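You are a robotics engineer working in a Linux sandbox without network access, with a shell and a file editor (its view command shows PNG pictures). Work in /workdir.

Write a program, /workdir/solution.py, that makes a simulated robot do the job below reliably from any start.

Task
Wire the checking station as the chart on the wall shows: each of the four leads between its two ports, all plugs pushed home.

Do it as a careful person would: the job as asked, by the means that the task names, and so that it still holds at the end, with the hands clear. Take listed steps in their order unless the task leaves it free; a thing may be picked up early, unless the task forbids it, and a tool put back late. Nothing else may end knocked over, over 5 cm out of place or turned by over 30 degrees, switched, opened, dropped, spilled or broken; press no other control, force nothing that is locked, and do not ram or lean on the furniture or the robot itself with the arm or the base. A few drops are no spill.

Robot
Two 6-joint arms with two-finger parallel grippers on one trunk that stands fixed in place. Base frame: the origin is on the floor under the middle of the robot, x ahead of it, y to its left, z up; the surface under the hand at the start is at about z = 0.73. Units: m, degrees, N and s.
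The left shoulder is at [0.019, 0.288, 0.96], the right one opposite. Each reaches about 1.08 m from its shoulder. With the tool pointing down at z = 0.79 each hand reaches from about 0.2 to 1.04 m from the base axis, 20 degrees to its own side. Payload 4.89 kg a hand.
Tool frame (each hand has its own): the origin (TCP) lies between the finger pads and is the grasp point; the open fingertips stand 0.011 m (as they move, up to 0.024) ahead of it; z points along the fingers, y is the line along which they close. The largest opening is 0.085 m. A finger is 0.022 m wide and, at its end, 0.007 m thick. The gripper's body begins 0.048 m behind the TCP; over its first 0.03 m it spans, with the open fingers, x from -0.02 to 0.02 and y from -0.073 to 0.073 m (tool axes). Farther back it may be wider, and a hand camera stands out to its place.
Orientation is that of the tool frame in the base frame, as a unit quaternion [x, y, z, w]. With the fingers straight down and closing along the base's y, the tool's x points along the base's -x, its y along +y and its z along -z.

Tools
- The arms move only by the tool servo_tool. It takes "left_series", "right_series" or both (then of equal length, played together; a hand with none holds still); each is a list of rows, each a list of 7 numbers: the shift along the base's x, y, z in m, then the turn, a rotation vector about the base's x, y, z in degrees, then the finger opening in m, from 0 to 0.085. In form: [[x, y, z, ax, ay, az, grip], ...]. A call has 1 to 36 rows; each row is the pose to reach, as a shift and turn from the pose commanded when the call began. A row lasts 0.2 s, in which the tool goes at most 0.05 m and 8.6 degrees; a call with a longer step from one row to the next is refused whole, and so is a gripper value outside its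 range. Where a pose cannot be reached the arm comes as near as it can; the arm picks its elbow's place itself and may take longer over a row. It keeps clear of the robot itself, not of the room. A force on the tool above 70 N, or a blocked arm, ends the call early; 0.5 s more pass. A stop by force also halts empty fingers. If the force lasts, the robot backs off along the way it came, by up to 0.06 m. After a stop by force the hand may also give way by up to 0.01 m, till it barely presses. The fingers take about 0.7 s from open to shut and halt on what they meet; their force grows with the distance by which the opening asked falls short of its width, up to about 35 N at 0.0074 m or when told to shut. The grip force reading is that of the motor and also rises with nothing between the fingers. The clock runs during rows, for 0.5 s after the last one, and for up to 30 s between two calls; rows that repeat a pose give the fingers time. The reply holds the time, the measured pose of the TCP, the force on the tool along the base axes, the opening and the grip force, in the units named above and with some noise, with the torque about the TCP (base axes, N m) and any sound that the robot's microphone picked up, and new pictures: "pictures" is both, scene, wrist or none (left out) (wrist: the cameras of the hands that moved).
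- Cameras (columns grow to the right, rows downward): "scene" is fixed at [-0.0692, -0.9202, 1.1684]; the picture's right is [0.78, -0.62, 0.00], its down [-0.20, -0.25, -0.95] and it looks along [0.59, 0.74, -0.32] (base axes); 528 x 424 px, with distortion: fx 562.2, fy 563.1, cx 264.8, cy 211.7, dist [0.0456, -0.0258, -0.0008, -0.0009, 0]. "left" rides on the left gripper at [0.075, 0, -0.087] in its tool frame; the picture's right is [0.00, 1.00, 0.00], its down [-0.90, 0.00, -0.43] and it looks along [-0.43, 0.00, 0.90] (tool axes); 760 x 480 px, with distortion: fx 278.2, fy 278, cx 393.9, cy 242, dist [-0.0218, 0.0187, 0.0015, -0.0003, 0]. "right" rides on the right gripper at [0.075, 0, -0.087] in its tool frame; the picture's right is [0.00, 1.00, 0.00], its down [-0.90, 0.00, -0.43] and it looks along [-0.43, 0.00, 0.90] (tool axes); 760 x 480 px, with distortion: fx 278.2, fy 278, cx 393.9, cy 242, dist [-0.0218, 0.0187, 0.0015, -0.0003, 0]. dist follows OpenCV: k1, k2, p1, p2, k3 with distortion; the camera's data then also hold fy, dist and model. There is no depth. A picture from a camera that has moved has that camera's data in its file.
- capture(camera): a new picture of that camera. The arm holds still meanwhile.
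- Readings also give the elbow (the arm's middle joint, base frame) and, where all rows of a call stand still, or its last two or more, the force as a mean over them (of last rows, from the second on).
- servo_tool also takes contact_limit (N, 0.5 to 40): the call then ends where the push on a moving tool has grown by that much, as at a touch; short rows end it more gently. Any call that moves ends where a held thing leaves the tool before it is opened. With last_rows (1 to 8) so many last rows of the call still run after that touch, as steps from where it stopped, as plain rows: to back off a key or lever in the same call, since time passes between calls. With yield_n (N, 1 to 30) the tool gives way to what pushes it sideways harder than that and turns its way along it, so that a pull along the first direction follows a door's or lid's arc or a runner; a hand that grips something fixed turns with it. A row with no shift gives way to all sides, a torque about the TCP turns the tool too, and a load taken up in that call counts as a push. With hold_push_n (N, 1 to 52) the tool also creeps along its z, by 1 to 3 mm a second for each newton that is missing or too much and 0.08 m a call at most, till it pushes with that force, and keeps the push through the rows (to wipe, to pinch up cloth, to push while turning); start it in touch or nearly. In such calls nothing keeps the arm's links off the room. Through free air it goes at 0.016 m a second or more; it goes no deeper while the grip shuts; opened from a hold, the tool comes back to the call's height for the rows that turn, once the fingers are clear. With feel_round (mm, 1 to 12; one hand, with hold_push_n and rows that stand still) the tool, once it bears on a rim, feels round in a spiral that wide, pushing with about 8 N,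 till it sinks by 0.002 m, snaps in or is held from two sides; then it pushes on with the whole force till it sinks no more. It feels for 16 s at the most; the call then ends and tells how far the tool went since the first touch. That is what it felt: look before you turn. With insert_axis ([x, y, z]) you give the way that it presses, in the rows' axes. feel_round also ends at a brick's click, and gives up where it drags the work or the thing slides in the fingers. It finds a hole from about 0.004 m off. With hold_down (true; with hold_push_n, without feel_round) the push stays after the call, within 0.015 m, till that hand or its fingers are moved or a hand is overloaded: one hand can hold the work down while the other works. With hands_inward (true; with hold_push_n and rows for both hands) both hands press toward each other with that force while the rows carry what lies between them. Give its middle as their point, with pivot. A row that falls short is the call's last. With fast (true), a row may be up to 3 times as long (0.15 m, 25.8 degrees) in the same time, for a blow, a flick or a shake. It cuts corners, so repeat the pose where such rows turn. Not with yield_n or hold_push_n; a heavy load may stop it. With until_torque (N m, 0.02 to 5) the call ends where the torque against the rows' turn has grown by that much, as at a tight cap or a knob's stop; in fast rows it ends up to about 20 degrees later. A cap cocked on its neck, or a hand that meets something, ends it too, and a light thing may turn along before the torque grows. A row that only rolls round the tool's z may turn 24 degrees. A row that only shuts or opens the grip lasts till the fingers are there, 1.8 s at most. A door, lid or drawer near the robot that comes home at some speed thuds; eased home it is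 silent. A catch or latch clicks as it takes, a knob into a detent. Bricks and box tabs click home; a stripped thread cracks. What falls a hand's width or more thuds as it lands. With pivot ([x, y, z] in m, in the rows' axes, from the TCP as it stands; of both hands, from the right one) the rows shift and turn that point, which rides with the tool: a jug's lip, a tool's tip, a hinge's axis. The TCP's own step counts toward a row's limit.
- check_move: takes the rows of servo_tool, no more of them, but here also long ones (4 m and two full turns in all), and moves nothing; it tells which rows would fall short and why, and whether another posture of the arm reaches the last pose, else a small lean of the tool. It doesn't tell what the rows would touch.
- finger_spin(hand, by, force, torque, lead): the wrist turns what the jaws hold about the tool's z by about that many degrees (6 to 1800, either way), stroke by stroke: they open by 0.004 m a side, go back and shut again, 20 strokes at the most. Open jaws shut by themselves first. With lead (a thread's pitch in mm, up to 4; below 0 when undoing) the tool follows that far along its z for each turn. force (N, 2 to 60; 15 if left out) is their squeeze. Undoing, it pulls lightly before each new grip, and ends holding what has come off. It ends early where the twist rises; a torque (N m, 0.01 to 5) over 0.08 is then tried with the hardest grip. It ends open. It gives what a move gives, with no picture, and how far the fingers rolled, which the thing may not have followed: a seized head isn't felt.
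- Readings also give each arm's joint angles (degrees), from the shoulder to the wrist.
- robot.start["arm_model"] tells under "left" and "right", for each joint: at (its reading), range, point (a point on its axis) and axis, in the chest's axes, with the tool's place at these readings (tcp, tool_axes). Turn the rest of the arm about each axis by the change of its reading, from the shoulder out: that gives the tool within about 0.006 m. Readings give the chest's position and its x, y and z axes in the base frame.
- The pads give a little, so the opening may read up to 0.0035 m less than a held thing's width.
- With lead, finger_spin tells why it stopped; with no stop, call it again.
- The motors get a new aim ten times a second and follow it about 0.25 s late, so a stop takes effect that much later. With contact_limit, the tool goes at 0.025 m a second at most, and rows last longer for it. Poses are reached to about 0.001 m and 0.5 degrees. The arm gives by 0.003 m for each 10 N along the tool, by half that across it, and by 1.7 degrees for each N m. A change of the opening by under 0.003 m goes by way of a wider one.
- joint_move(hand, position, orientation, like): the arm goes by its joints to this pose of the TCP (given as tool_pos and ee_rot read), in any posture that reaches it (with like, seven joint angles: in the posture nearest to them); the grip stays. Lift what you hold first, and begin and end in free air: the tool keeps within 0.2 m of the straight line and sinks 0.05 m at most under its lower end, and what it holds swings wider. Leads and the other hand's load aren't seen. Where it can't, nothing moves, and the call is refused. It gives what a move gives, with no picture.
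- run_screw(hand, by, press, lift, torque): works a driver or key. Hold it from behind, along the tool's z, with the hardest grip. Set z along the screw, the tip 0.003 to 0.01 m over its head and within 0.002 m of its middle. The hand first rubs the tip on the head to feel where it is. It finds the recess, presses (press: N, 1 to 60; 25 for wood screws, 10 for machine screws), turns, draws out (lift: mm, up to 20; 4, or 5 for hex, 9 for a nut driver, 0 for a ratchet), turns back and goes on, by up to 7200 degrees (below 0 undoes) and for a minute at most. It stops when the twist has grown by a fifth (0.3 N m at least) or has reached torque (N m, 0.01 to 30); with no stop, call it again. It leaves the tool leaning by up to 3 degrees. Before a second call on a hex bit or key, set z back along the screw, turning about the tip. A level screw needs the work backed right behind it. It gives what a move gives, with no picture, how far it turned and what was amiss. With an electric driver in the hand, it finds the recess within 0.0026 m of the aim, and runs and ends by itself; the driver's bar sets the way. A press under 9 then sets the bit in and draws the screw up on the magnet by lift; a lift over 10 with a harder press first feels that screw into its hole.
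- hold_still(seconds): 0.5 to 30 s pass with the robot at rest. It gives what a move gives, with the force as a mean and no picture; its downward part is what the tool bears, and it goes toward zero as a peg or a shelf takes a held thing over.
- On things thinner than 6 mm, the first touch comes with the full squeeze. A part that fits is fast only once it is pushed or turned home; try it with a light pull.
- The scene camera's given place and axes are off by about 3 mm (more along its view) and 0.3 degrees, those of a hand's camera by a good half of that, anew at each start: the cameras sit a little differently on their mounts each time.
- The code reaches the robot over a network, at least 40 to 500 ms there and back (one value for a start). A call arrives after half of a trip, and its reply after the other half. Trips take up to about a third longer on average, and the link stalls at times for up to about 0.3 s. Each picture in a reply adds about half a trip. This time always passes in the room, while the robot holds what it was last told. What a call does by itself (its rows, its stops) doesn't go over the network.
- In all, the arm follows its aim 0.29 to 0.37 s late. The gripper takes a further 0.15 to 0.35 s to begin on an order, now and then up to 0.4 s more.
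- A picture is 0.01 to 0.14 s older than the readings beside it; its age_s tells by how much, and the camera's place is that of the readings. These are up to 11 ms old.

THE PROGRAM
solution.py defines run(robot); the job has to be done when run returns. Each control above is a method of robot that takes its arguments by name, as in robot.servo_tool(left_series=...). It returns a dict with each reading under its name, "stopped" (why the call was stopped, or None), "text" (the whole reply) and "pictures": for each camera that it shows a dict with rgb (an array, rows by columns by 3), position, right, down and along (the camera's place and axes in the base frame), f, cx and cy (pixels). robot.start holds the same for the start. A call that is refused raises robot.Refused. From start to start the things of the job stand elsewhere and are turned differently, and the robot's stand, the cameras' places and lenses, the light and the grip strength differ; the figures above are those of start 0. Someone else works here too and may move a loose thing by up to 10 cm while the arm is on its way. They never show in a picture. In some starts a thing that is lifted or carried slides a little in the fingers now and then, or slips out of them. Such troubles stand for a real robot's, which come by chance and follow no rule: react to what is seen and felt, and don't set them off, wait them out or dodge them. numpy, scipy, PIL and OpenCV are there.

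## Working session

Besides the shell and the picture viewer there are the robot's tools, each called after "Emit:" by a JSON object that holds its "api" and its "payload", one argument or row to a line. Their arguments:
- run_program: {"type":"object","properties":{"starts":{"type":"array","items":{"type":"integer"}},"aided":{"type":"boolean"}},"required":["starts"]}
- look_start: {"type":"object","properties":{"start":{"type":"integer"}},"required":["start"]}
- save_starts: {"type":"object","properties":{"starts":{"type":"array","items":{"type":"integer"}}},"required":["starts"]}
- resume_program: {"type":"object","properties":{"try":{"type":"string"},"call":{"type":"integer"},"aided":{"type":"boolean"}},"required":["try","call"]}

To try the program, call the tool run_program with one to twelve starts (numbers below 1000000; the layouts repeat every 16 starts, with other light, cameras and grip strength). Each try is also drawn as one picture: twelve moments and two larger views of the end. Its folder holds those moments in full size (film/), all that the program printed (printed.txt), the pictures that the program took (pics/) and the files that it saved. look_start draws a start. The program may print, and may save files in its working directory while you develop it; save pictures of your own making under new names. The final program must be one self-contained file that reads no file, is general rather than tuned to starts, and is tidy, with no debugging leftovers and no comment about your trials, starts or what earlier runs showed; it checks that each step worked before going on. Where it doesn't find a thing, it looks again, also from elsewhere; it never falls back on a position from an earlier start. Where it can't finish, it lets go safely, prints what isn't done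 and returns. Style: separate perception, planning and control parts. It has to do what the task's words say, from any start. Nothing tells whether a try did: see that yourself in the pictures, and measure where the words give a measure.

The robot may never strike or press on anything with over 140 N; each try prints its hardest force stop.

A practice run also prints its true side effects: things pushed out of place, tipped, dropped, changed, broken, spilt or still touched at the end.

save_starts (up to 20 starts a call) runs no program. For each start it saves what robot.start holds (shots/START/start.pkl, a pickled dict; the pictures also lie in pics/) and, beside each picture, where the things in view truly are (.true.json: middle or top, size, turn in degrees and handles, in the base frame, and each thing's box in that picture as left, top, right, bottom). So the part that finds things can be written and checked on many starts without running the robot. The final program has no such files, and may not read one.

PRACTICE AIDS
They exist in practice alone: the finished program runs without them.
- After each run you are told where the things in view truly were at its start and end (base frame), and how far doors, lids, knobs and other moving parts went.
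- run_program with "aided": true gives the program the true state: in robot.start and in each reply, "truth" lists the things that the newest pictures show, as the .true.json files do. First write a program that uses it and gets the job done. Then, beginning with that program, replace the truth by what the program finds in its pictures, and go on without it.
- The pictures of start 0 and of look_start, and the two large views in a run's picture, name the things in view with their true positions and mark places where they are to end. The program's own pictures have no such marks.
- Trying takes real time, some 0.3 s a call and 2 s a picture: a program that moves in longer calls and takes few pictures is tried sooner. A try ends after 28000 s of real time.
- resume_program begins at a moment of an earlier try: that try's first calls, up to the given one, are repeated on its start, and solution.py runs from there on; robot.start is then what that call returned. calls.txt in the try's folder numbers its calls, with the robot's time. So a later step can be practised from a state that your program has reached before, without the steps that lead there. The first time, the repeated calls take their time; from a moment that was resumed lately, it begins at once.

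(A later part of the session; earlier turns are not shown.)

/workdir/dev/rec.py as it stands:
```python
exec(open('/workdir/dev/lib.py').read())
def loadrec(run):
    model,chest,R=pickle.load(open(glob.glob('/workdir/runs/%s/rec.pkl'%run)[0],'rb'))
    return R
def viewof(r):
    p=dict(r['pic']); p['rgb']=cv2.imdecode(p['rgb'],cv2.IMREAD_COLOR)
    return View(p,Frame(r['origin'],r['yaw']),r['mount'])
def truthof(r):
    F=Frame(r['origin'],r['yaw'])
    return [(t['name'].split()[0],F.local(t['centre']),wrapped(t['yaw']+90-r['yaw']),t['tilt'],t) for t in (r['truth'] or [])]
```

```bash
cd /workdir && for s in 7 11 12 13 14 15 16 5 9; do echo == $s; grep -n -B4 'SETBACK' runs/011_start$s/log.txt | cut -c1-260; grep 'force' runs/011_start$s/log.txt | cut -c1-250; done
```

```text
== 7
   #76 t216 r [-0.0249, 0.1008, 0.0648] [-0.2, 24.4, -0.1] F[-0.7, 1.0, -0.3] w0.0128 {'contact_limit': 17} stopped in row 16 (right hand): the force on the tool changed by as much as was asked; the commanded pose now  ['heard: snap']
   #91 t259 r [-0.1773, 0.0098, 0.0282] [-72.3, 25.3, -0.1] F[-2.2, 2.3, 5.5] w0.0135  stopped in row 1 (right hand): the force on the tool passed its limit at 70 N (the readings are from after the 
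   #99 t279 r [-0.0321, -0.0009, 0.0637] [0.2, 25.0, 0.2] F[0.2, -0.9, -1.2] w0.0130 {'contact_limit': 17} stopped in row 13 (right hand): the force on the tool changed by as much as was asked; the commanded pose now  ['heard: snap']
   #119 t327 l [-0.0247, 0.4877, 0.0645] [-0.1, 24.6, -0.3] F[-1.2, 0.5, -0.7] w0.0127 {'contact_limit': 17} stopped in row 15 (left hand): the force on the tool changed by as much as was asked; the commanded pose now l ['heard: snap']
   #137 t376 r [-0.0258, 0.157, 0.0647] [-0.2, 24.8, 0.0] F[-1.7, -0.2, -0.8] w0.0169 {'contact_limit': 17} stopped in row 13 (right hand): the force on the tool changed by as much as was asked; the commanded pose now  ['heard: snap']
   #157 t424 r [-0.0252, 0.3798, 0.065] [0.3, 24.5, -0.4] F[-1.6, 1.0, -2.2] w0.0169 {'contact_limit': 17} stopped in row 14 (right hand): the force on the tool changed by as much as was asked; the commanded pose now  ['heard: snap']
   #178 t482 l [-0.0255, 0.4332, 0.063] [-0.2, 24.8, 0.3] F[-1.8, -0.0, 0.6] w0.0125 {'contact_limit': 17} stopped in row 14 (left hand): the force on the tool changed by as much as was asked; the commanded pose now l ['heard: snap']
   #198 t528 l [-0.0249, 0.5885, 0.0633] [0.2, 25.0, 0.2] F[-1.3, -0.0, 0.6] w0.0125 {'contact_limit': 17} stopped in row 15 (left hand): the force on the tool changed by as much as was asked; the commanded pose now l ['heard: snap']
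   #216 t572 r [-0.0247, 0.2687, 0.063] [-0.1, 24.6, 0.0] F[-1.7, 0.5, -1.2] w0.0133 {'contact_limit': 17} stopped in row 15 (right hand): the force on the tool changed by as much as was asked; the commanded pose now  ['heard: snap']
   #236 t621 r [-0.0264, 0.1007, 0.0638] [-0.1, 25.1, 0.0] F[-0.3, 0.1, 1.1] w0.0131 {'contact_limit': 17} stopped in row 5 (right hand): the force on the tool changed by as much as was asked; the commanded pose now l 
   #245 t637 r [-0.027, 0.269, 0.0636] [-0.1, 25.0, 0.0] F[-0.9, -0.8, 0.2] w0.0130 {'contact_limit': 17} stopped in row 5 (right hand): the force on the tool changed by as much as was asked; the commanded pose now l 
   #253 t658 l [-0.0263, 0.4871, 0.0635] [0.3, 24.7, 0.2] F[-1.6, 1.6, -0.6] w0.0132 {'contact_limit': 17} stopped in row 5 (left hand): the force on the tool changed by as much as was asked; the commanded pose now li 
   #262 t674 l [-0.0266, 0.5881, 0.0637] [0.2, 24.8, 0.4] F[-4.4, 1.4, 2.8] w0.0127 {'contact_limit': 17} stopped in row 5 (left hand): the force on the tool changed by as much as was asked; the commanded pose now li 
== 11
97-look_closely (0.1s) black(-0.101,-0.066,318 q0.92 n84)
98-   #81 t213 r [-0.1097, -0.0579, 0.0446] [-42.7, 25.1, -0.0] F[0.4, -0.4, 0.4] w0.0201   
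99-   #82 t215 r [-0.1094, -0.0593, 0.0373] [-42.7, 25.2, -0.0] F[0.5, 0.2, 1.0] w0.0201 {'contact_limit': 4} stopped in row 5 (right hand): the force on the tool changed by as much as was asked; the commanded pose now l 
100-   #83 t217 r [-0.1099, -0.0587, 0.039] [-42.8, 25.1, -0.0] F[-0.4, -0.1, -0.1] w0.0201   
101:SETBACK in take the fingers came down on something
--
217-look_closely (0.1s) black(-0.101,-0.066,318 q0.92 n84)
218-   #168 t425 r [-0.109, -0.0584, 0.0434] [-42.6, 24.9, 0.3] F[-0.9, 0.5, -0.7] w0.0211   
219-   #169 t427 r [-0.11, -0.0581, 0.0377] [-42.6, 25.0, 0.2] F[0.0, 0.2, 0.7] w0.0211 {'contact_limit': 4} stopped in row 5 (right hand): the force on the tool changed by as much as was asked; the commanded pose now l 
220-   #170 t428 r [-0.1102, -0.058, 0.0386] [-42.6, 25.0, 0.2] F[-0.1, -0.1, -0.1] w0.0211   
221:SETBACK in take the fingers came down on something
--
262-   #200 t501 r [-0.0736, 0.2999, 0.0282] [58.9, 24.7, -0.0] F[0.1, 0.1, 0.2] w0.0134   
263-   #201 t504 r [-0.0735, 0.3001, 0.0864] [58.9, 24.8, -0.1] F[-0.0, -0.1, -0.7] w0.0134 {'contact_limit': 6.0}  
264-take (0.2s) 0.0282
265-   #202 t509 r [-0.0618, 0.2113, 0.0874] [31.6, 25.7, 0.4] F[0.5, 4.7, -1.4] w0.0128 {'contact_limit': 6.0} stopped in row 8 (right hand): the force on the tool changed by as much as was asked; the commanded pose now l 
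266:SETBACK in insert stopped in row 8 (right hand): the force on the tool changed by as much as was asked
   #82 t215 r [-0.1094, -0.0593, 0.0373] [-42.7, 25.2, -0.0] F[0.5, 0.2, 1.0] w0.0201 {'contact_limit': 4} stopped in row 5 (right hand): the force on the tool changed by as much as was asked; the commanded pose now l 
   #100 t266 l [-0.0265, 0.4338, 0.063] [-0.4, 24.7, 0.0] F[-1.7, -0.6, -0.1] w0.0133 {'contact_limit': 17} stopped in row 15 (left hand): the force on the tool changed by as much as was asked; the commanded pose now l ['heard: snap']
   #118 t309 r [-0.0248, 0.2687, 0.0636] [-0.1, 24.7, -0.2] F[-1.0, 0.0, -1.6] w0.0127 {'contact_limit': 17} stopped in row 15 (right hand): the force on the tool changed by as much as was asked; the commanded pose now  ['heard: snap']
   #138 t355 l [-0.024, 0.4876, 0.0632] [-0.2, 24.5, -0.2] F[0.3, 0.9, -1.6] w0.0126 {'contact_limit': 17} stopped in row 15 (left hand): the force on the tool changed by as much as was asked; the commanded pose now l ['heard: snap']
   #158 t404 l [-0.0239, 0.5885, 0.0622] [-0.1, 24.6, 0.1] F[-1.2, 0.8, -0.9] w0.0132 {'contact_limit': 17} stopped in row 16 (left hand): the force on the tool changed by as much as was asked; the commanded pose now l ['heard: snap']
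   #169 t427 r [-0.11, -0.0581, 0.0377] [-42.6, 25.0, 0.2] F[0.0, 0.2, 0.7] w0.0211 {'contact_limit': 4} stopped in row 5 (right hand): the force on the tool changed by as much as was asked; the commanded pose now l 
   #188 t474 r [-0.0246, 0.3797, 0.0636] [0.1, 24.2, 0.1] F[-3.4, -0.9, 1.0] w0.0168 {'contact_limit': 17} stopped in row 15 (right hand): the force on the tool changed by as much as was asked; the commanded pose now  ['heard: snap']
   #202 t509 r [-0.0618, 0.2113, 0.0874] [31.6, 25.7, 0.4] F[0.5, 4.7, -1.4] w0.0128 {'contact_limit': 6.0} stopped in row 8 (right hand): the force on the tool changed by as much as was asked; the commanded pose now l 
SETBACK in insert stopped in row 8 (right hand): the force on the tool changed by as much as was asked
   #203 t511 r [-0.0815, 0.2134, 0.0882] [31.7, 26.0, 0.2] F[2.9, 5.6, -2.3] w0.0128 {'contact_limit': 6.0} stopped in row 7 (right hand): the force on the tool changed by as much as was asked; the commanded pose now l 
   #204 t514 r [-0.08, 0.2134, 0.0476] [31.8, 25.9, 0.3] F[3.4, 4.1, 1.4] w0.0128 {'contact_limit': 4} stopped in row 11 (right hand): the force on the tool changed by as much as was asked; the commanded pose now  
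   #224 t562 r [-0.0253, 0.1567, 0.0641] [0.1, 24.5, -0.0] F[-0.0, -0.3, -0.9] w0.0170 {'contact_limit': 17} stopped in row 14 (right hand): the force on the tool changed by as much as was asked; the commanded pose now  ['heard: snap']
   #242 t603 r [-0.025, -0.0012, 0.064] [0.1, 24.7, 0.1] F[-0.3, 1.6, -1.7] w0.0129 {'contact_limit': 17} stopped in row 16 (right hand): the force on the tool changed by as much as was asked; the commanded pose now  ['heard: snap']
   #262 t646 r [-0.0242, 0.1008, 0.0631] [-0.2, 24.8, -0.2] F[-0.9, 0.2, 0.3] w0.0131 {'contact_limit': 17} stopped in row 17 (right hand): the force on the tool changed by as much as was asked; the commanded pose now  ['heard: snap']
   #285 t695 r [-0.0259, 0.101, 0.0631] [0.0, 24.5, -0.2] F[-0.8, 1.7, 1.4] w0.0130 {'contact_limit': 17} stopped in row 5 (right hand): the force on the tool changed by as much as was asked; the commanded pose now l 
   #293 t710 r [-0.0236, 0.2688, 0.0629] [0.1, 24.3, -0.2] F[-1.0, -1.3, 0.0] w0.0130 {'contact_limit': 17} stopped in row 7 (right hand): the force on the tool changed by as much as was asked; the commanded pose now l 
   #303 t732 l [-0.0251, 0.4875, 0.0629] [-0.1, 24.8, -0.0] F[-0.4, 0.6, -0.5] w0.0129 {'contact_limit': 17} stopped in row 6 (left hand): the force on the tool changed by as much as was asked; the commanded pose now li 
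   #312 t746 l [-0.0266, 0.5882, 0.0629] [-0.1, 24.9, 0.2] F[-0.8, 0.6, -0.2] w0.0132 {'contact_limit': 17} stopped in row 5 (left hand): the force on the tool changed by as much as was asked; the commanded pose now li 
   #333 t796 r [-0.026, 0.2688, 0.0638] [0.3, 24.2, -0.5] F[-2.6, -2.7, 0.1] w0.0126 {'contact_limit': 17} stopped in row 6 (right hand): the force on the tool changed by as much as was asked; the commanded pose now l 
   #343 t818 l [-0.0261, 0.4333, 0.0632] [-0.3, 24.4, 0.1] F[-0.2, -1.4, 0.2] w0.0133 {'contact_limit': 17} stopped in row 6 (left hand): the force on the tool changed by as much as was asked; the commanded pose now li 
== 12
72-next_step (0.2s) PICK right white(-0.100,-0.013,296 q0.72 n46) -> piece counter POWER open 0.029
73-   #64 t174 r [-0.1033, -0.0, 0.0775] [-64.4, 25.1, 0.2] F[-0.4, 0.1, -0.2] w0.0289   
74-   #65 look 18 right look_closely
75-      truth white ahead 14.0 side -2.6 above -72.1 yaw -1 tilt 90 [0.73, 0.741]
76:SETBACK in look_closely the white plug is not where it was seen
--
266-   #211 t544 l [-0.1934, 0.5348, 0.0261] [-86.6, -0.2, -0.3] F[0.4, 0.2, 0.0] w0.0031   
267-   #212 t549 l [-0.1605, 0.6123, 0.0396] [-86.3, 0.0, 0.2] F[-0.3, 0.3, 0.2] w0.0031 {'contact_limit': 6.0}  
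268-   #213 t554 l [-0.1219, 0.7031, 0.0392] [-86.3, 0.0, 0.2] F[0.2, -0.8, -0.4] w0.0031 {'contact_limit': 6.0}  
269-   #214 t556 l [-0.109, 0.7332, 0.0405] [-86.9, 0.2, -0.0] F[0.8, -3.5, 0.3] w0.0031 {'contact_limit': 6.0} stopped in row 9 (left hand): the force on the tool changed by as much as was asked; the commanded pose now li 
270:SETBACK in tow stopped in row 9 (left hand): the force on the tool changed by as much as was asked
--
371-   #297 t733 l [-0.027, 0.5884, 0.0639] [-0.2, 25.2, -0.2] F[0.2, -0.9, -0.3] w0.0250   
372-   #298 t734 l [-0.0267, 0.5885, 0.0629] [0.3, 25.2, -0.2] F[-0.2, 0.4, 0.1] w0.0250   
373-   #299 t735 l [-0.0258, 0.588, 0.0636] [-0.1, 24.7, 0.2] F[0.1, 0.9, -0.1] w0.0250   
374-   #300 t738 l [-0.0258, 0.5881, 0.0636] [-0.1, 24.6, 0.2] F[-0.3, -0.1, 0.0] w0.0001   
375:SETBACK in press_home no plug sticks in light panel POWER
   #41 t101 r [-0.0717, 0.086, 0.0244] [88.3, -0.1, -0.1] F[-0.3, -0.7, 0.4] w0.0197 {'contact_limit': 4} stopped in row 7 (right hand): the force on the tool changed by as much as was asked; the commanded pose now l 
   #93 t256 r [-0.026, 0.101, 0.0636] [-0.3, 24.2, 0.0] F[-0.8, -0.5, -1.1] w0.0130 {'contact_limit': 17} stopped in row 16 (right hand): the force on the tool changed by as much as was asked; the commanded pose now  ['heard: snap']
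   #113 t299 l [-0.0264, 0.5888, 0.0629] [0.2, 24.7, 0.2] F[-3.5, 2.6, 0.7] w0.0133 {'contact_limit': 17} stopped in row 14 (left hand): the force on the tool changed by as much as was asked; the commanded pose now l ['heard: snap']
   #143 t379 l [-0.0265, 0.4336, 0.0636] [0.4, 24.6, 0.4] F[-2.5, 3.5, -0.4] w0.0126 {'contact_limit': 17} stopped in row 14 (left hand): the force on the tool changed by as much as was asked; the commanded pose now l ['heard: snap']
   #161 t423 r [-0.0263, 0.1572, 0.0656] [0.2, 24.8, 0.2] F[-1.7, -0.3, 0.4] w0.0171 {'contact_limit': 17} stopped in row 13 (right hand): the force on the tool changed by as much as was asked; the commanded pose now  ['heard: snap']
   #180 t470 r [-0.0285, 0.3802, 0.0643] [-0.2, 24.4, -0.2] F[-0.2, -0.2, -1.1] w0.0169 {'contact_limit': 17} stopped in row 11 (right hand): the force on the tool changed by as much as was asked; the commanded pose now  ['heard: snap']
   #200 t519 r [-0.0248, -0.0012, 0.0632] [0.1, 24.8, -0.0] F[-2.4, 1.9, 0.7] w0.0128 {'contact_limit': 17} stopped in row 17 (right hand): the force on the tool changed by as much as was asked; the commanded pose now  ['heard: snap']
   #214 t556 l [-0.109, 0.7332, 0.0405] [-86.9, 0.2, -0.0] F[0.8, -3.5, 0.3] w0.0031 {'contact_limit': 6.0} stopped in row 9 (left hand): the force on the tool changed by as much as was asked; the commanded pose now li 
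SETBACK in tow stopped in row 9 (left hand): the force on the tool changed by as much as was asked
   #233 t601 l [-0.0252, 0.488, 0.0631] [0.2, 24.7, 0.0] F[-0.6, 0.6, 0.1] w0.0132 {'contact_limit': 17} stopped in row 15 (left hand): the force on the tool changed by as much as was asked; the commanded pose now l ['heard: snap']
   #253 t645 r [-0.0254, 0.2693, 0.0644] [-0.2, 24.6, -0.3] F[-2.7, -2.2, 0.5] w0.0129 {'contact_limit': 17} stopped in row 15 (right hand): the force on the tool changed by as much as was asked; the commanded pose now  ['heard: snap']
   #274 t691 r [-0.0262, 0.1012, 0.0637] [0.1, 24.4, 0.1] F[-0.6, -1.2, 0.3] w0.0128 {'contact_limit': 17} stopped in row 5 (right hand): the force on the tool changed by as much as was asked; the commanded pose now l 
   #283 t705 r [-0.0258, 0.2689, 0.0635] [0.4, 24.4, 0.2] F[-0.3, -0.7, -1.4] w0.0131 {'contact_limit': 17} stopped in row 5 (right hand): the force on the tool changed by as much as was asked; the commanded pose now l 
   #292 t725 l [-0.0264, 0.488, 0.0637] [-0.2, 24.4, 0.0] F[-1.2, -0.1, 0.2] w0.0126 {'contact_limit': 17} stopped in row 5 (left hand): the force on the tool changed by as much as was asked; the commanded pose now li 
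   #320 t777 l [-0.0252, 0.5889, 0.0627] [-0.2, 24.6, 0.1] F[-1.7, 0.7, -0.7] w0.0126 {'contact_limit': 17} stopped in row 15 (left hand): the force on the tool changed by as much as was asked; the commanded pose now l ['heard: snap']
   #344 t828 r [-0.0259, 0.1012, 0.063] [0.1, 25.0, -0.0] F[-0.9, -0.2, 1.7] w0.0133 {'contact_limit': 17} stopped in row 5 (right hand): the force on the tool changed by as much as was asked; the commanded pose now l 
   #353 t842 r [-0.0262, 0.269, 0.0632] [-0.2, 24.5, -0.2] F[-0.2, -0.8, 0.9] w0.0126 {'contact_limit': 17} stopped in row 5 (right hand): the force on the tool changed by as much as was asked; the commanded pose now l 
   #363 t863 l [-0.027, 0.4874, 0.0633] [0.2, 24.5, 0.4] F[-0.3, 0.7, -0.4] w0.0129 {'contact_limit': 17} stopped in row 5 (left hand): the force on the tool changed by as much as was asked; the commanded pose now li 
   #370 t875 l [-0.0262, 0.5884, 0.0639] [-0.0, 24.3, 0.4] F[-1.8, 0.5, 0.0] w0.0130 {'contact_limit': 17} stopped in row 5 (left hand): the force on the tool changed by as much as was asked; the commanded pose now li 
== 13
31-   #28 t67 l [-0.0579, 0.3956, 0.0249] [-40.7, -0.4, -0.0] F[-0.2, 0.2, 0.4] w0.0193 {'contact_limit': 4}  
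32-   #29 t69 l [-0.058, 0.3955, 0.0248] [-40.7, -0.4, -0.0] F[-0.2, 0.0, -0.1] w0.0031   
33-   #30 t74 l [-0.1281, 0.3657, 0.0393] [-37.3, 0.3, 0.1] F[0.1, -0.0, -0.6] w0.0031 {'contact_limit': 6.0}  
34-   #31 t78 l [-0.186, 0.342, 0.0374] [-34.8, -0.1, -0.1] F[1.1, 0.5, 1.2] w0.0031 {'contact_limit': 6.0} stopped in row 16 (left hand): the force on the tool changed by as much as was asked; the commanded pose now l 
< truncated lines 95-134 >
... stopped in row 7 (right hand): the force on the tool changed by as much as was asked; the commanded pose now l 
229-   #177 t427 r [-0.2802, 0.4125, 0.0296] [20.1, 0.2, 0.1] F[0.0, 0.1, 0.2] w0.0198   
230:SETBACK in tow the fingers came down on something
--
252-   #197 t476 r [-0.282, 0.411, 0.0277] [16.7, 0.3, -0.3] F[0.2, -0.1, 0.2] w0.0198   
253-   #198 t478 r [-0.2819, 0.411, 0.0278] [16.6, 0.3, -0.3] F[0.3, -0.1, 0.2] w0.0033   
254-   #199 t483 r [-0.2476, 0.3319, 0.0381] [-12.8, -0.0, 0.1] F[-0.1, -0.8, -0.7] w0.0030 {'contact_limit': 6.0}  
255-   #200 t487 r [-0.221, 0.2697, 0.0417] [-36.4, 0.2, 0.4] F[2.5, 2.3, 1.1] w0.0031 {'contact_limit': 6.0} stopped in row 16 (right hand): the force on the tool changed by as much as was asked; the commanded pose now  
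256:SETBACK in tow stopped in row 16 (right hand): the force on the tool changed by as much as was asked
--
299-   #234 t563 r [-0.0257, 0.2687, 0.0652] [0.1, 24.8, 0.1] F[-0.7, -0.3, 2.8] w0.0129 {'contact_limit': 17} stopped in row 13 (right hand): the force on the tool changed by as much as was asked; the commanded pose now  
300-   #235 t572 r [-0.0224, 0.2694, 0.0682] [-1.2, 17.9, 0.0] F[-8.4, -0.5, 1.6] w0.0129 {'hold_push_n': 16, 'feel_round': 5} stopped in row 4 (right hand): it sank and bears again, or is held from two sides; the commanded pose is now t ['the right tool went 
301-   #236 t573 r [-0.0224, 0.2694, 0.0682] [-1.3, 17.9, -0.0] F[-2.0, 0.1, 1.3] w0.0129 {'contact_limit': 17} stopped in row 4 (right hand): the force on the tool changed by as much as was asked; the commanded pose now l 
302-   #237 t575 r [-0.0447, 0.2684, 0.0624] [-0.2, 25.4, 0.1] F[0.2, 0.4, 0.1] w0.0129   
303:SETBACK in insert the blue plug did not go into thread vacuum POWER
   #38 t88 r [-0.0265, 0.1567, 0.0663] [-0.1, 24.4, -0.1] F[-3.3, 0.8, -0.5] w0.0172 {'contact_limit': 17} stopped in row 14 (right hand): the force on the tool changed by as much as was asked; the commanded pose now  ['heard: snap']
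   #58 t133 l [-0.0263, 0.3794, 0.0645] [-0.2, 25.0, 0.1] F[-0.6, 0.6, -0.6] w0.0170 {'contact_limit': 17} stopped in row 13 (left hand): the force on the tool changed by as much as was asked; the commanded pose now l ['heard: snap']
   #78 t184 r [-0.0256, 0.1007, 0.0648] [-0.3, 25.0, 0.0] F[-1.5, -2.7, 0.3] w0.0128 {'contact_limit': 17} stopped in row 15 (right hand): the force on the tool changed by as much as was asked; the commanded pose now  ['heard: snap']
   #97 t232 r [-0.0267, -0.001, 0.0623] [-0.3, 24.4, 0.0] F[-1.2, -2.4, 0.2] w0.0129 {'contact_limit': 17} stopped in row 16 (right hand): the force on the tool changed by as much as was asked; the commanded pose now  ['heard: snap']
   #117 t282 l [-0.0235, 0.488, 0.0631] [-0.1, 24.4, -0.1] F[-0.4, -0.4, -0.8] w0.0130 {'contact_limit': 17} stopped in row 16 (left hand): the force on the tool changed by as much as was asked; the commanded pose now l ['heard: snap']
   #137 t327 l [-0.0255, 0.5885, 0.0632] [0.1, 24.7, 0.3] F[-2.8, 2.1, -1.2] w0.0130 {'contact_limit': 17} stopped in row 15 (left hand): the force on the tool changed by as much as was asked; the commanded pose now l ['heard: snap']
   #156 t379 l [-0.0259, 0.4337, 0.0629] [0.0, 24.6, 0.2] F[-0.9, 1.0, -0.3] w0.0128 {'contact_limit': 17} stopped in row 14 (left hand): the force on the tool changed by as much as was asked; the commanded pose now l ['heard: snap']
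   #176 t425 r [-0.2801, 0.4125, 0.0283] [20.1, 0.3, -0.1] F[0.4, -0.0, 1.1] w0.0201 {'contact_limit': 4} stopped in row 7 (right hand): the force on the tool changed by as much as was asked; the commanded pose now l 
   #196 t475 r [-0.282, 0.4109, 0.0258] [16.7, 0.3, -0.3] F[0.6, 0.7, 0.5] w0.0198 {'contact_limit': 4} stopped in row 7 (right hand): the force on the tool changed by as much as was asked; the commanded pose now l 
   #200 t487 r [-0.221, 0.2697, 0.0417] [-36.4, 0.2, 0.4] F[2.5, 2.3, 1.1] w0.0031 {'contact_limit': 6.0} stopped in row 16 (right hand): the force on the tool changed by as much as was asked; the commanded pose now  
SETBACK in tow stopped in row 16 (right hand): the force on the tool changed by as much as was asked
   #210 t510 r [-0.1853, 0.247, 0.0248] [-2.5, 0.3, 0.2] F[-0.5, -0.3, 0.9] w0.0200 {'contact_limit': 4} stopped in row 7 (right hand): the force on the tool changed by as much as was asked; the commanded pose now l 
   #234 t563 r [-0.0257, 0.2687, 0.0652] [0.1, 24.8, 0.1] F[-0.7, -0.3, 2.8] w0.0129 {'contact_limit': 17} stopped in row 13 (right hand): the force on the tool changed by as much as was asked; the commanded pose now  
   #236 t573 r [-0.0224, 0.2694, 0.0682] [-1.3, 17.9, -0.0] F[-2.0, 0.1, 1.3] w0.0129 {'contact_limit': 17} stopped in row 4 (right hand): the force on the tool changed by as much as was asked; the commanded pose now l 
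   #258 t621 r [-0.0243, 0.2687, 0.0639] [0.2, 24.4, 0.0] F[-2.9, 1.6, -0.9] w0.0129 {'contact_limit': 17} stopped in row 15 (right hand): the force on the tool changed by as much as was asked; the commanded pose now  ['heard: snap']
   #281 t669 r [-0.026, 0.1014, 0.0629] [-0.1, 24.6, -0.4] F[-1.9, -1.6, 0.2] w0.0132 {'contact_limit': 17} stopped in row 5 (right hand): the force on the tool changed by as much as was asked; the commanded pose now l 
   #290 t684 r [-0.0259, 0.2687, 0.0637] [-0.2, 24.2, -0.2] F[-2.7, 1.0, 0.1] w0.0131 {'contact_limit': 17} stopped in row 5 (right hand): the force on the tool changed by as much as was asked; the commanded pose now l 
   #299 t704 l [-0.025, 0.4336, 0.0634] [-0.1, 24.2, -0.1] F[0.2, 0.7, -0.2] w0.0129 {'contact_limit': 17} stopped in row 5 (left hand): the force on the tool changed by as much as was asked; the commanded pose now li 
   #306 t716 l [-0.0259, 0.4874, 0.0642] [0.1, 24.6, -0.0] F[0.1, 1.5, 0.6] w0.0134 {'contact_limit': 17} stopped in row 6 (left hand): the force on the tool changed by as much as was asked; the commanded pose now li 
   #315 t730 l [-0.0266, 0.5886, 0.0632] [0.3, 24.7, -0.2] F[-2.8, 0.8, 0.3] w0.0132 {'contact_limit': 17} stopped in row 5 (left hand): the force on the tool changed by as much as was asked; the commanded pose now li 
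== 16
   #52 t131 l [-0.0251, 0.4337, 0.0628] [-0.2, 24.8, -0.2] F[-2.2, -0.7, 0.1] w0.0128 {'contact_limit': 17} stopped in row 14 (left hand): the force on the tool changed by as much as was asked; the commanded pose now l ['heard: snap']
   #72 t176 r [-0.0253, 0.2686, 0.0644] [-0.4, 24.8, -0.1] F[0.2, -0.1, -0.8] w0.0128 {'contact_limit': 17} stopped in row 15 (right hand): the force on the tool changed by as much as was asked; the commanded pose now  ['heard: snap']
   #89 t217 l [-0.0247, 0.487, 0.0642] [0.2, 24.8, 0.3] F[-0.6, 1.0, 0.0] w0.0127 {'contact_limit': 17} stopped in row 16 (left hand): the force on the tool changed by as much as was asked; the commanded pose now l ['heard: snap']
   #107 t258 l [-0.0254, 0.5884, 0.0633] [-0.1, 25.1, 0.0] F[-1.6, -0.0, 2.0] w0.0130 {'contact_limit': 17} stopped in row 15 (left hand): the force on the tool changed by as much as was asked; the commanded pose now l ['heard: snap']
   #127 t309 r [-0.0271, 0.1569, 0.0645] [-0.4, 25.0, -0.2] F[-1.7, -0.4, -0.7] w0.0169 {'contact_limit': 17} stopped in row 13 (right hand): the force on the tool changed by as much as was asked; the commanded pose now  ['heard: snap']
   #147 t361 r [-0.0234, 0.1006, 0.0639] [-0.1, 24.7, -0.3] F[-2.3, -0.6, 0.4] w0.0129 {'contact_limit': 17} stopped in row 18 (right hand): the force on the tool changed by as much as was asked; the commanded pose now  ['heard: snap']
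   #167 t409 r [-0.0237, 0.3797, 0.0658] [0.1, 25.0, -0.2] F[-1.7, -3.0, 0.5] w0.0167 {'contact_limit': 17} stopped in row 15 (right hand): the force on the tool changed by as much as was asked; the commanded pose now  ['heard: snap']
   #211 t522 r [-0.0268, -0.001, 0.0643] [-0.3, 24.4, -0.2] F[-0.9, -0.6, -0.3] w0.0133 {'contact_limit': 17} stopped in row 16 (right hand): the force on the tool changed by as much as was asked; the commanded pose now  ['heard: snap']
   #234 t570 r [-0.027, 0.1011, 0.0639] [-0.6, 25.1, -0.3] F[-0.9, -3.9, 0.8] w0.0129 {'contact_limit': 17} stopped in row 5 (right hand): the force on the tool changed by as much as was asked; the commanded pose now l 
   #241 t584 r [-0.0264, 0.2686, 0.0638] [0.1, 24.5, -0.2] F[-1.2, -0.6, 0.6] w0.0127 {'contact_limit': 17} stopped in row 5 (right hand): the force on the tool changed by as much as was asked; the commanded pose now l 
   #251 t605 l [-0.0269, 0.4876, 0.0633] [-0.3, 24.4, 0.1] F[-1.4, 0.4, 0.5] w0.0130 {'contact_limit': 17} stopped in row 5 (left hand): the force on the tool changed by as much as was asked; the commanded pose now li 
   #260 t620 l [-0.0261, 0.5883, 0.0633] [-0.2, 25.1, 0.2] F[-0.6, 0.8, -0.3] w0.0127 {'contact_limit': 17} stopped in row 5 (left hand): the force on the tool changed by as much as was asked; the commanded pose now li 
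== 5
   #41 t102 l [-0.0757, 0.5554, 0.0247] [-57.2, -0.2, 0.0] F[0.4, 0.1, 0.2] w0.0199 {'contact_limit': 4} stopped in row 7 (left hand): the force on the tool changed by as much as was asked; the commanded pose now li 
   #90 t228 l [-0.0237, 0.4879, 0.0633] [0.1, 24.2, 0.2] F[-3.1, 2.0, 0.4] w0.0135 {'contact_limit': 17} stopped in row 16 (left hand): the force on the tool changed by as much as was asked; the commanded pose now l ['heard: snap']
   #110 t275 l [-0.0237, 0.589, 0.0635] [0.1, 24.6, 0.2] F[-1.2, 0.4, -1.0] w0.0127 {'contact_limit': 17} stopped in row 16 (left hand): the force on the tool changed by as much as was asked; the commanded pose now l ['heard: snap']
   #130 t320 r [-0.0264, 0.1565, 0.0654] [0.1, 24.6, 0.4] F[-0.3, 0.0, -0.7] w0.0169 {'contact_limit': 17} stopped in row 13 (right hand): the force on the tool changed by as much as was asked; the commanded pose now  ['heard: snap']
   #149 t372 l [-0.0235, 0.4341, 0.0628] [-0.4, 25.1, 0.3] F[-2.4, -0.3, 0.2] w0.0127 {'contact_limit': 17} stopped in row 15 (left hand): the force on the tool changed by as much as was asked; the commanded pose now l ['heard: snap']
   #169 t418 r [-0.0252, 0.269, 0.0634] [-0.1, 24.6, -0.1] F[0.2, -0.5, -2.0] w0.0126 {'contact_limit': 17} stopped in row 15 (right hand): the force on the tool changed by as much as was asked; the commanded pose now  ['heard: snap']
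   #189 t459 l [-0.025, 0.3802, 0.0638] [-0.2, 24.4, -0.1] F[-1.1, -1.1, -0.2] w0.0173 {'contact_limit': 17} stopped in row 13 (left hand): the force on the tool changed by as much as was asked; the commanded pose now l ['heard: snap']
   #206 t502 r [-0.0264, 0.101, 0.0626] [-0.1, 24.8, -0.1] F[-0.8, -0.1, -1.0] w0.0134 {'contact_limit': 17} stopped in row 16 (right hand): the force on the tool changed by as much as was asked; the commanded pose now  ['heard: snap']
   #223 t541 r [-0.0257, -0.0011, 0.063] [-0.0, 24.8, 0.3] F[-0.5, -1.1, -0.2] w0.0128 {'contact_limit': 17} stopped in row 16 (right hand): the force on the tool changed by as much as was asked; the commanded pose now  ['heard: snap']
   #246 t588 r [-0.0268, 0.1008, 0.0635] [-0.2, 25.0, 0.1] F[0.0, 0.0, 0.0] w0.0132 {'contact_limit': 17} stopped in row 5 (right hand): the force on the tool changed by as much as was asked; the commanded pose now l 
   #253 t600 r [-0.0262, 0.2692, 0.0634] [0.3, 25.0, 0.1] F[-2.1, -0.3, 1.3] w0.0131 {'contact_limit': 17} stopped in row 5 (right hand): the force on the tool changed by as much as was asked; the commanded pose now l 
   #261 t619 l [-0.0264, 0.488, 0.0633] [0.1, 24.8, -0.4] F[-2.9, 2.0, 1.1] w0.0128 {'contact_limit': 17} stopped in row 5 (left hand): the force on the tool changed by as much as was asked; the commanded pose now li 
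   #270 t633 l [-0.0263, 0.5885, 0.0637] [0.0, 24.8, -0.0] F[-1.9, 1.0, -0.9] w0.0133 {'contact_limit': 17} stopped in row 5 (left hand): the force on the tool changed by as much as was asked; the commanded pose now li 
== 9
   #40 t86 r [-0.0407, 0.0009, 0.063] [0.3, 24.6, -0.0] F[-2.2, -0.0, -1.0] w0.0128 {'contact_limit': 17} stopped in row 9 (right hand): the force on the tool changed by as much as was asked; the commanded pose now l 
   #48 t104 r [-0.0251, -0.0009, 0.0626] [-0.1, 24.4, -0.4] F[0.3, -3.9, 0.0] w0.0134 {'contact_limit': 17} stopped in row 5 (right hand): the force on the tool changed by as much as was asked; the commanded pose now l 
   #68 t155 r [-0.0233, 0.1006, 0.0632] [-0.1, 25.0, -0.4] F[-1.3, -2.4, -1.2] w0.0130 {'contact_limit': 17} stopped in row 17 (right hand): the force on the tool changed by as much as was asked; the commanded pose now  ['heard: snap']
   #85 t196 l [-0.0256, 0.487, 0.0643] [0.2, 24.4, -0.1] F[-0.8, 0.2, -0.7] w0.0128 {'contact_limit': 17} stopped in row 15 (left hand): the force on the tool changed by as much as was asked; the commanded pose now l ['heard: snap']
   #105 t243 l [-0.0254, 0.5883, 0.0633] [0.2, 24.6, -0.5] F[-1.7, 0.9, -0.8] w0.0133 {'contact_limit': 17} stopped in row 14 (left hand): the force on the tool changed by as much as was asked; the commanded pose now l ['heard: snap']
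   #122 t287 r [-0.027, 0.1567, 0.0637] [-0.2, 24.8, -0.1] F[-2.2, -0.3, -0.9] w0.0169 {'contact_limit': 17} stopped in row 12 (right hand): the force on the tool changed by as much as was asked; the commanded pose now  ['heard: snap']
   #139 t327 l [-0.0265, 0.3786, 0.0649] [-0.0, 24.5, 0.0] F[-2.3, 0.6, -1.1] w0.0173 {'contact_limit': 17} stopped in row 13 (left hand): the force on the tool changed by as much as was asked; the commanded pose now l ['heard: snap']
   #159 t376 l [-0.0265, 0.4329, 0.0641] [0.1, 24.7, 0.1] F[-1.5, 0.2, -1.2] w0.0134 {'contact_limit': 17} stopped in row 13 (left hand): the force on the tool changed by as much as was asked; the commanded pose now l ['heard: snap']
   #179 t422 l [-0.0253, 0.2684, 0.0627] [-0.2, 24.5, -0.4] F[-0.6, -0.2, -0.1] w0.0132 {'contact_limit': 17} stopped in row 15 (left hand): the force on the tool changed by as much as was asked; the commanded pose now l ['heard: snap']
   #202 t474 r [-0.0265, 0.1009, 0.0635] [-0.2, 24.7, -0.4] F[-1.6, -3.5, 0.7] w0.0132 {'contact_limit': 17} stopped in row 5 (right hand): the force on the tool changed by as much as was asked; the commanded pose now l 
   #211 t489 r [-0.0259, 0.268, 0.0641] [0.1, 25.0, -0.2] F[-0.5, -0.5, -0.1] w0.0127 {'contact_limit': 17} stopped in row 5 (right hand): the force on the tool changed by as much as was asked; the commanded pose now l 
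   #221 t511 l [-0.0265, 0.4869, 0.0639] [0.1, 24.5, -0.1] F[-0.3, 0.2, -0.6] w0.0127 {'contact_limit': 17} stopped in row 5 (left hand): the force on the tool changed by as much as was asked; the commanded pose now li 
   #230 t526 l [-0.0268, 0.5877, 0.063] [0.1, 24.8, 0.1] F[-0.4, 1.4, 0.7] w0.0127 {'contact_limit': 17} stopped in row 5 (left hand): the force on the tool changed by as much as was asked; the commanded pose now li 
```

```bash
cd /workdir && grep 'next_step\|SETB' runs/011_start12/log.txt | cut -c1-130; python3 dev/maps.py 011_start12 3 && cp /tmp/a.png /tmp/b.png; python3 dev/maps.py 011_start11 3
```

```text
next_step (1.5s) TOW left red [-0.065, 0.563, 72.341] -> [-0.205, 0.563, 72.341] cost 0.59
next_step (0.5s) TOW right black [-0.072, 0.086, 88.489] -> [-0.27, 0.284, 88.489] cost 0.67
next_step (0.2s) PICK right white(-0.100,-0.013,296 q0.72 n46) -> piece counter POWER open 0.029
SETBACK in look_closely the white plug is not where it was seen
next_step (0.1s) PICK right black(-0.112,0.351,9 q0.79 n84) -> piece counter BUTTON open 0.025
next_step (0.2s) PICK left red(-0.078,0.695,41 q0.81 n49) -> light panel POWER open 0.025
next_step (0.1s) PICK left blue(-0.153,0.750,72 q0.75 n84) -> power unit VACUUM open 0.025
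next_step (0.1s) PICK right white(-0.100,-0.013,299 q0.71 n55) -> piece counter POWER open 0.029
next_step (0.1s) PICK right white(-0.227,0.321,92 q0.55 n84) -> power unit COUNTER open 0.029
next_step (0.1s) PICK right black(-0.173,0.127,292 q0.77 n84) -> count button OUT open 0.025
next_step (0.3s) TOW left red [-0.193, 0.533, -86.477] -> [-0.105, 0.746, -86.477] cost 0.61
SETBACK in tow stopped in row 9 (left hand): the force on the tool changed by as much as was asked
next_step (0.1s) PICK left red(-0.099,0.674,-6 q0.78 n39) -> power unit LIGHT open 0.025
next_step (0.0s) PICK right blue(-0.175,0.384,284 q0.70 n84) -> thread vacuum POWER open 0.025
SETBACK in press_home no plug sticks in light panel POWER
next_step (0.0s) PICK left red(-0.067,0.600,27 q0.81 n42) -> light panel POWER open 0.025
13
15
```

View /tmp/b.png

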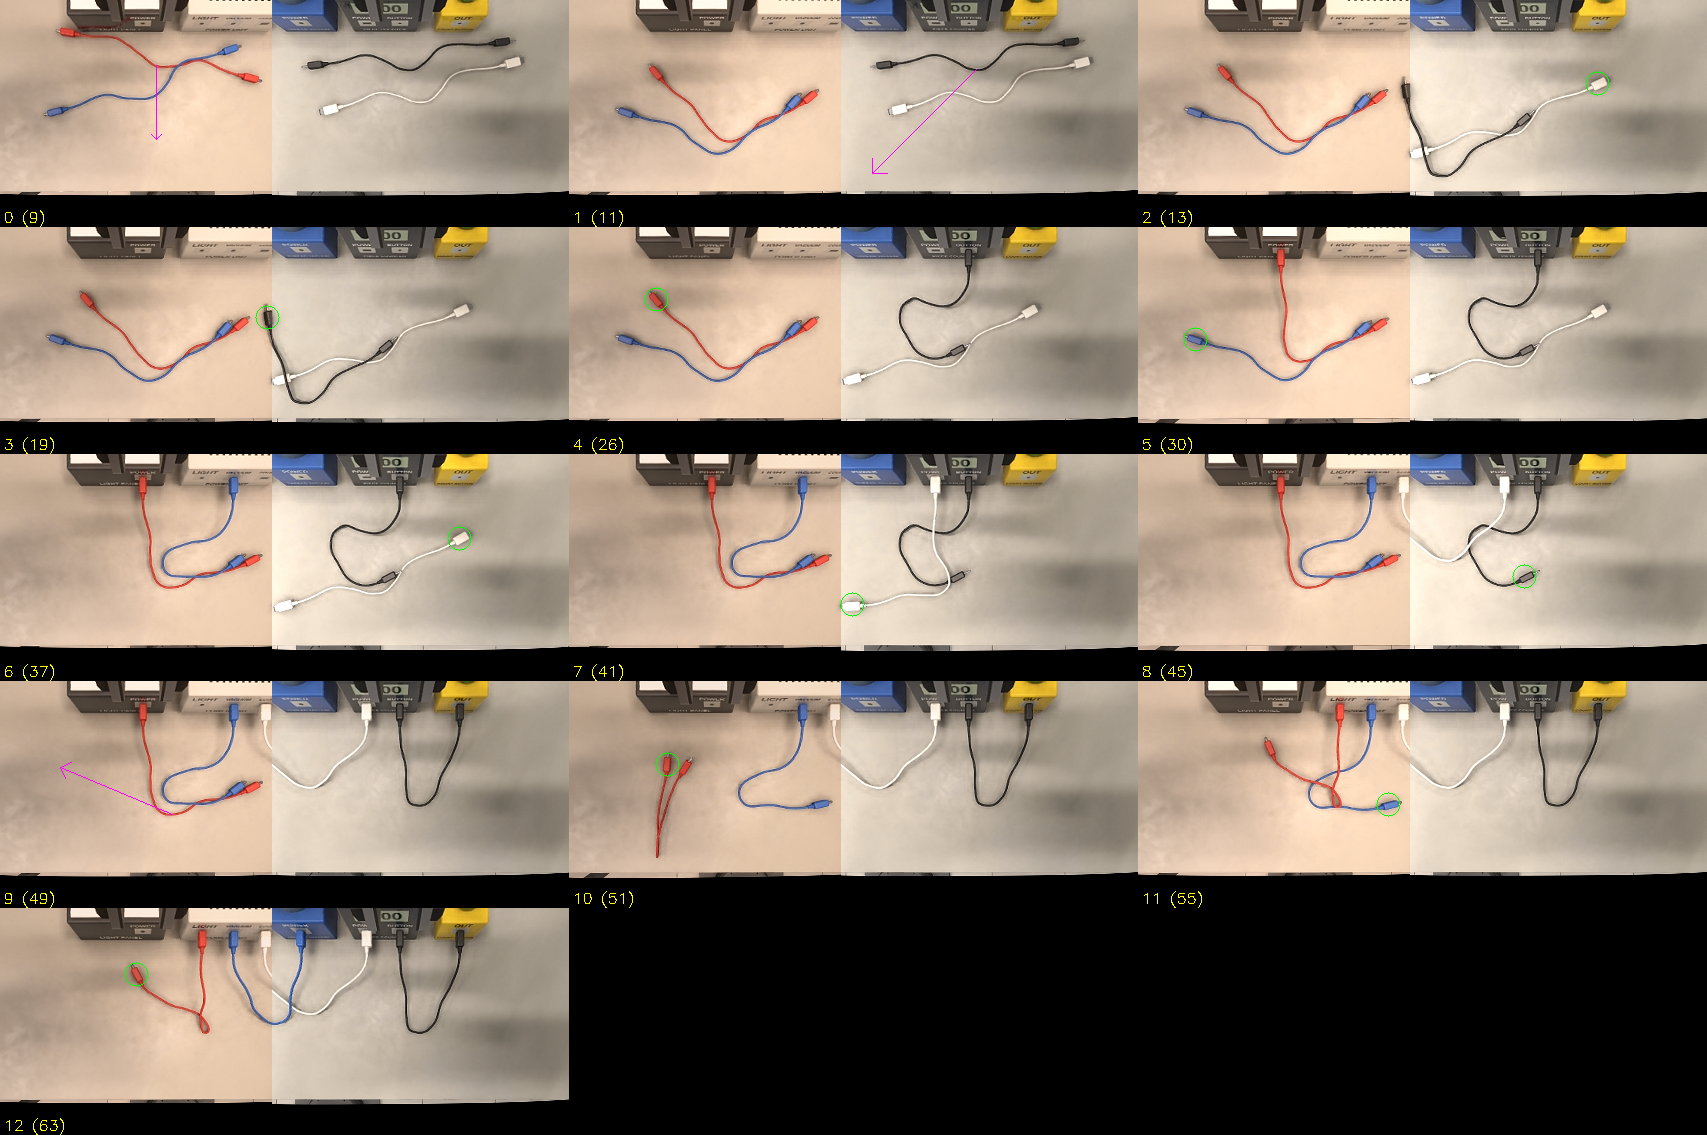

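View /tmp/a.png

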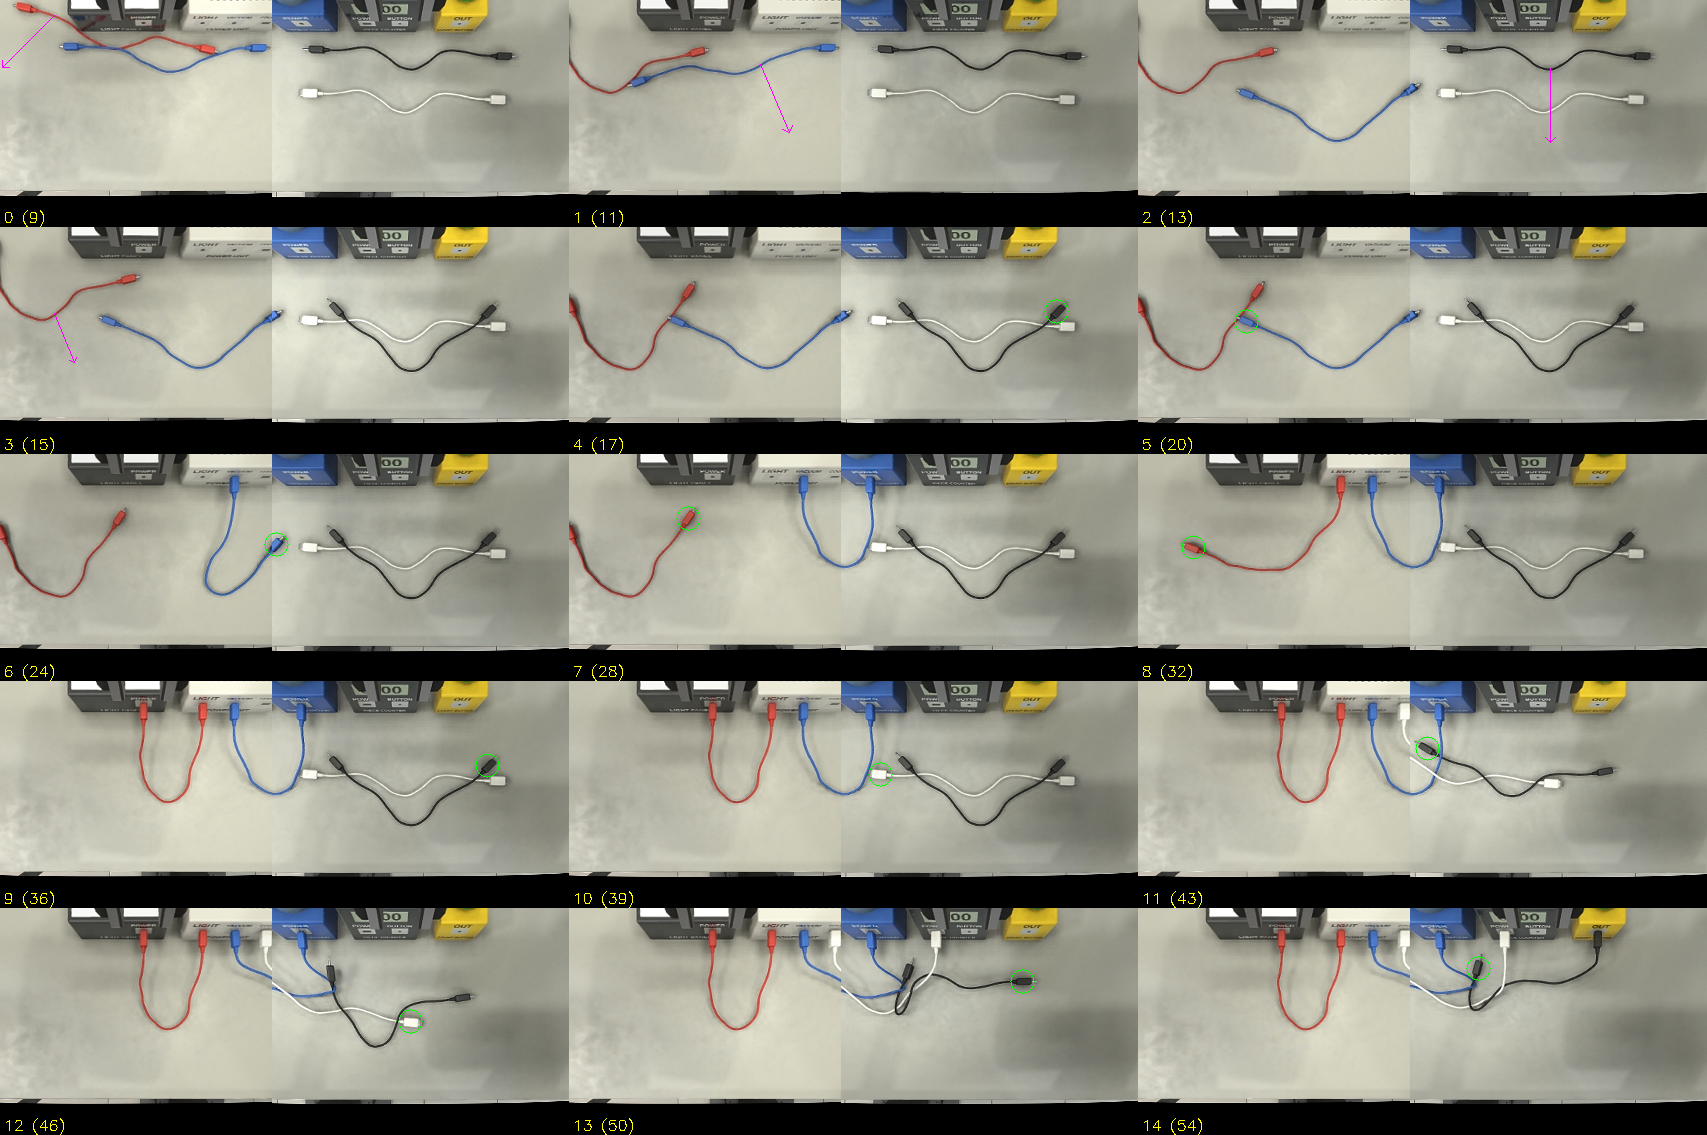

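```bash
cd /workdir && L=runs/011_start15/log.txt; n=$(grep -n 'did not go into' $L | head -1 | cut -d: -f1); sed -n "$((n-22)),$((n+3))p" $L | cut -c1-175; echo; grep -A1 'measure_ports' runs/011_start9/log.txt | head -1; sed -n '/#88 /,/#93 /p' runs/011_start7/log.txt | cut -c1-170; python3 dev/maps.py 011_start15 3 6 7 8 9 10 11 12 13 14 2>&1 | tail -1
```

```text
   #220 t534 l [-0.2755, 0.9433, 0.3508] [-0.2, -0.5, -0.1] F[0.1, 0.5, -0.8] w0.0203   
   #221 t538 r [-0.1028, 0.1767, 0.09] [-107.5, 23.4, -0.1] F[-0.2, -0.2, -0.3] w0.0248   
   #222 t540 r [-0.0998, 0.1789, 0.0757] [-112.8, 25.3, 0.1] F[-0.2, -0.6, 0.4] w0.0248   
   #223 look 51 right look_closely
      truth blue  ahead 13.4 side -1.5 above -63.1 yaw -3 tilt 71 [0.727, 0.757]
look_closely (0.1s) blue(-0.108,0.164,244 q0.72 n84)
   #224 t541 r [-0.1045, 0.1751, 0.0446] [-115.5, 24.7, -0.3] F[-0.4, -0.3, -0.9] w0.0248   
   #225 t544 r [-0.1026, 0.1723, 0.027] [-115.5, 25.2, 0.1] F[-0.4, 0.7, -0.2] w0.0248 {'contact_limit': 4}  
   #226 t545 r [-0.1026, 0.1724, 0.0272] [-115.5, 25.2, 0.1] F[-0.3, 0.2, 0.8] w0.0133   
   #227 t549 r [-0.1031, 0.1754, 0.0886] [-115.5, 25.2, 0.1] F[-0.3, 0.2, -0.3] w0.0133 {'contact_limit': 6.0}  
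take (0.2s) 0.0272
   #228 t554 r [-0.0443, 0.2665, 0.0887] [-0.3, 25.0, -0.2] F[0.5, -0.8, -0.2] w0.0133 {'contact_limit': 6.0}  
   #229 t556 r [-0.0423, 0.2695, 0.062] [0.1, 24.6, -0.0] F[0.0, 0.0, -0.1] w0.0129 {'contact_limit': 6.0}  
   #230 t557 r [-0.0441, 0.2687, 0.0624] [0.1, 25.3, 0.2] F[0.3, 0.6, 0.6] w0.0129   
   #231 t558 r [-0.0446, 0.2676, 0.0623] [0.1, 25.3, 0.2] F[-0.2, 0.1, 0.4] w0.0129   
   #232 t560 r [-0.0432, 0.2685, 0.0632] [0.1, 24.6, -0.0] F[0.1, -0.0, -0.1] w0.0129   
   #233 look 52 right _push2
      truth blue  ahead 5.2 side -0.5 above -15.6 yaw -0 tilt 73 [0.764, 0.79]
   #234 t563 r [-0.0257, 0.2687, 0.0652] [0.1, 24.8, 0.1] F[-0.7, -0.3, 2.8] w0.0129 {'contact_limit': 17} stopped in row 13 (right hand): the force on the tool changed by as 
   #235 t572 r [-0.0224, 0.2694, 0.0682] [-1.2, 17.9, 0.0] F[-8.4, -0.5, 1.6] w0.0129 {'hold_push_n': 16, 'feel_round': 5} stopped in row 4 (right hand): it sank and bears aga
   #236 t573 r [-0.0224, 0.2694, 0.0682] [-1.3, 17.9, -0.0] F[-2.0, 0.1, 1.3] w0.0129 {'contact_limit': 17} stopped in row 4 (right hand): the force on the tool changed by as 
   #237 t575 r [-0.0447, 0.2684, 0.0624] [-0.2, 25.4, 0.1] F[0.2, 0.4, 0.1] w0.0129   
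SETBACK in insert the blue plug did not go into thread vacuum POWER
   #238 t579 r [-0.1096, 0.2684, 0.0614] [-0.1, 25.3, 0.1] F[0.5, -0.0, -0.6] w0.0129 {'contact_limit': 6.0}  
   #239 t581 r [-0.1095, 0.2685, 0.0308] [-0.1, 25.3, 0.1] F[0.5, 0.1, -0.3] w0.0129 {'contact_limit': 4}  
   #240 t583 r [-0.1095, 0.2685, 0.0308] [-0.1, 25.3, 0.1] F[0.1, 0.1, 0.1] w0.0227   

measure_ports (2.0s) ([0.7039, -0.2781, 0.73], -0.19, [0.0011, 0.1017, 0.1571, 0.2681, 0.3788, 0.4327, 0.4867, 0.5877], {'left': [0.0004, 0.0018, -0.0013, 0.157, 0.1597, -0.0171], 'right': [0.0005, 0.0018, 0.0002, -0.0295, -0.0354, 0.1069]})
   #88 look 22 right look_closely
      truth black ahead 14.2 side -1.6 above -70.6 yaw 3 tilt 90 [0.73, 0.743]
look_closely (0.1s) black(-0.174,-0.001,288 q0.84 n82)
   #89 t255 r [-0.1775, 0.0097, 0.0438] [-72.1, 24.8, 0.3] F[0.2, 0.4, 0.3] w0.0246   
   #90 t257 r [-0.1776, 0.0099, 0.0279] [-72.1, 25.1, 0.0] F[0.0, -0.9, -0.2] w0.0246 {'contact_limit': 4}  
   #91 t259 r [-0.1773, 0.0098, 0.0282] [-72.3, 25.3, -0.1] F[-2.2, 2.3, 5.5] w0.0135  stopped in row 1 (right hand): the force on the tool passed its limit at 70 N (the 
   #92 t262 r [-0.178, 0.0096, 0.0872] [-71.8, 25.0, 0.3] F[0.1, -0.2, -0.1] w0.0130 {'contact_limit': 6.0}  
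take (0.2s) 0.0282
   #93 t269 r [-0.048, 0.0003, 0.0885] [-0.2, 25.0, -0.2] F[-0.2, 0.3, 0.0] w0.0130 {'contact_limit': 6.0}  
IndexError: list index out of range
```

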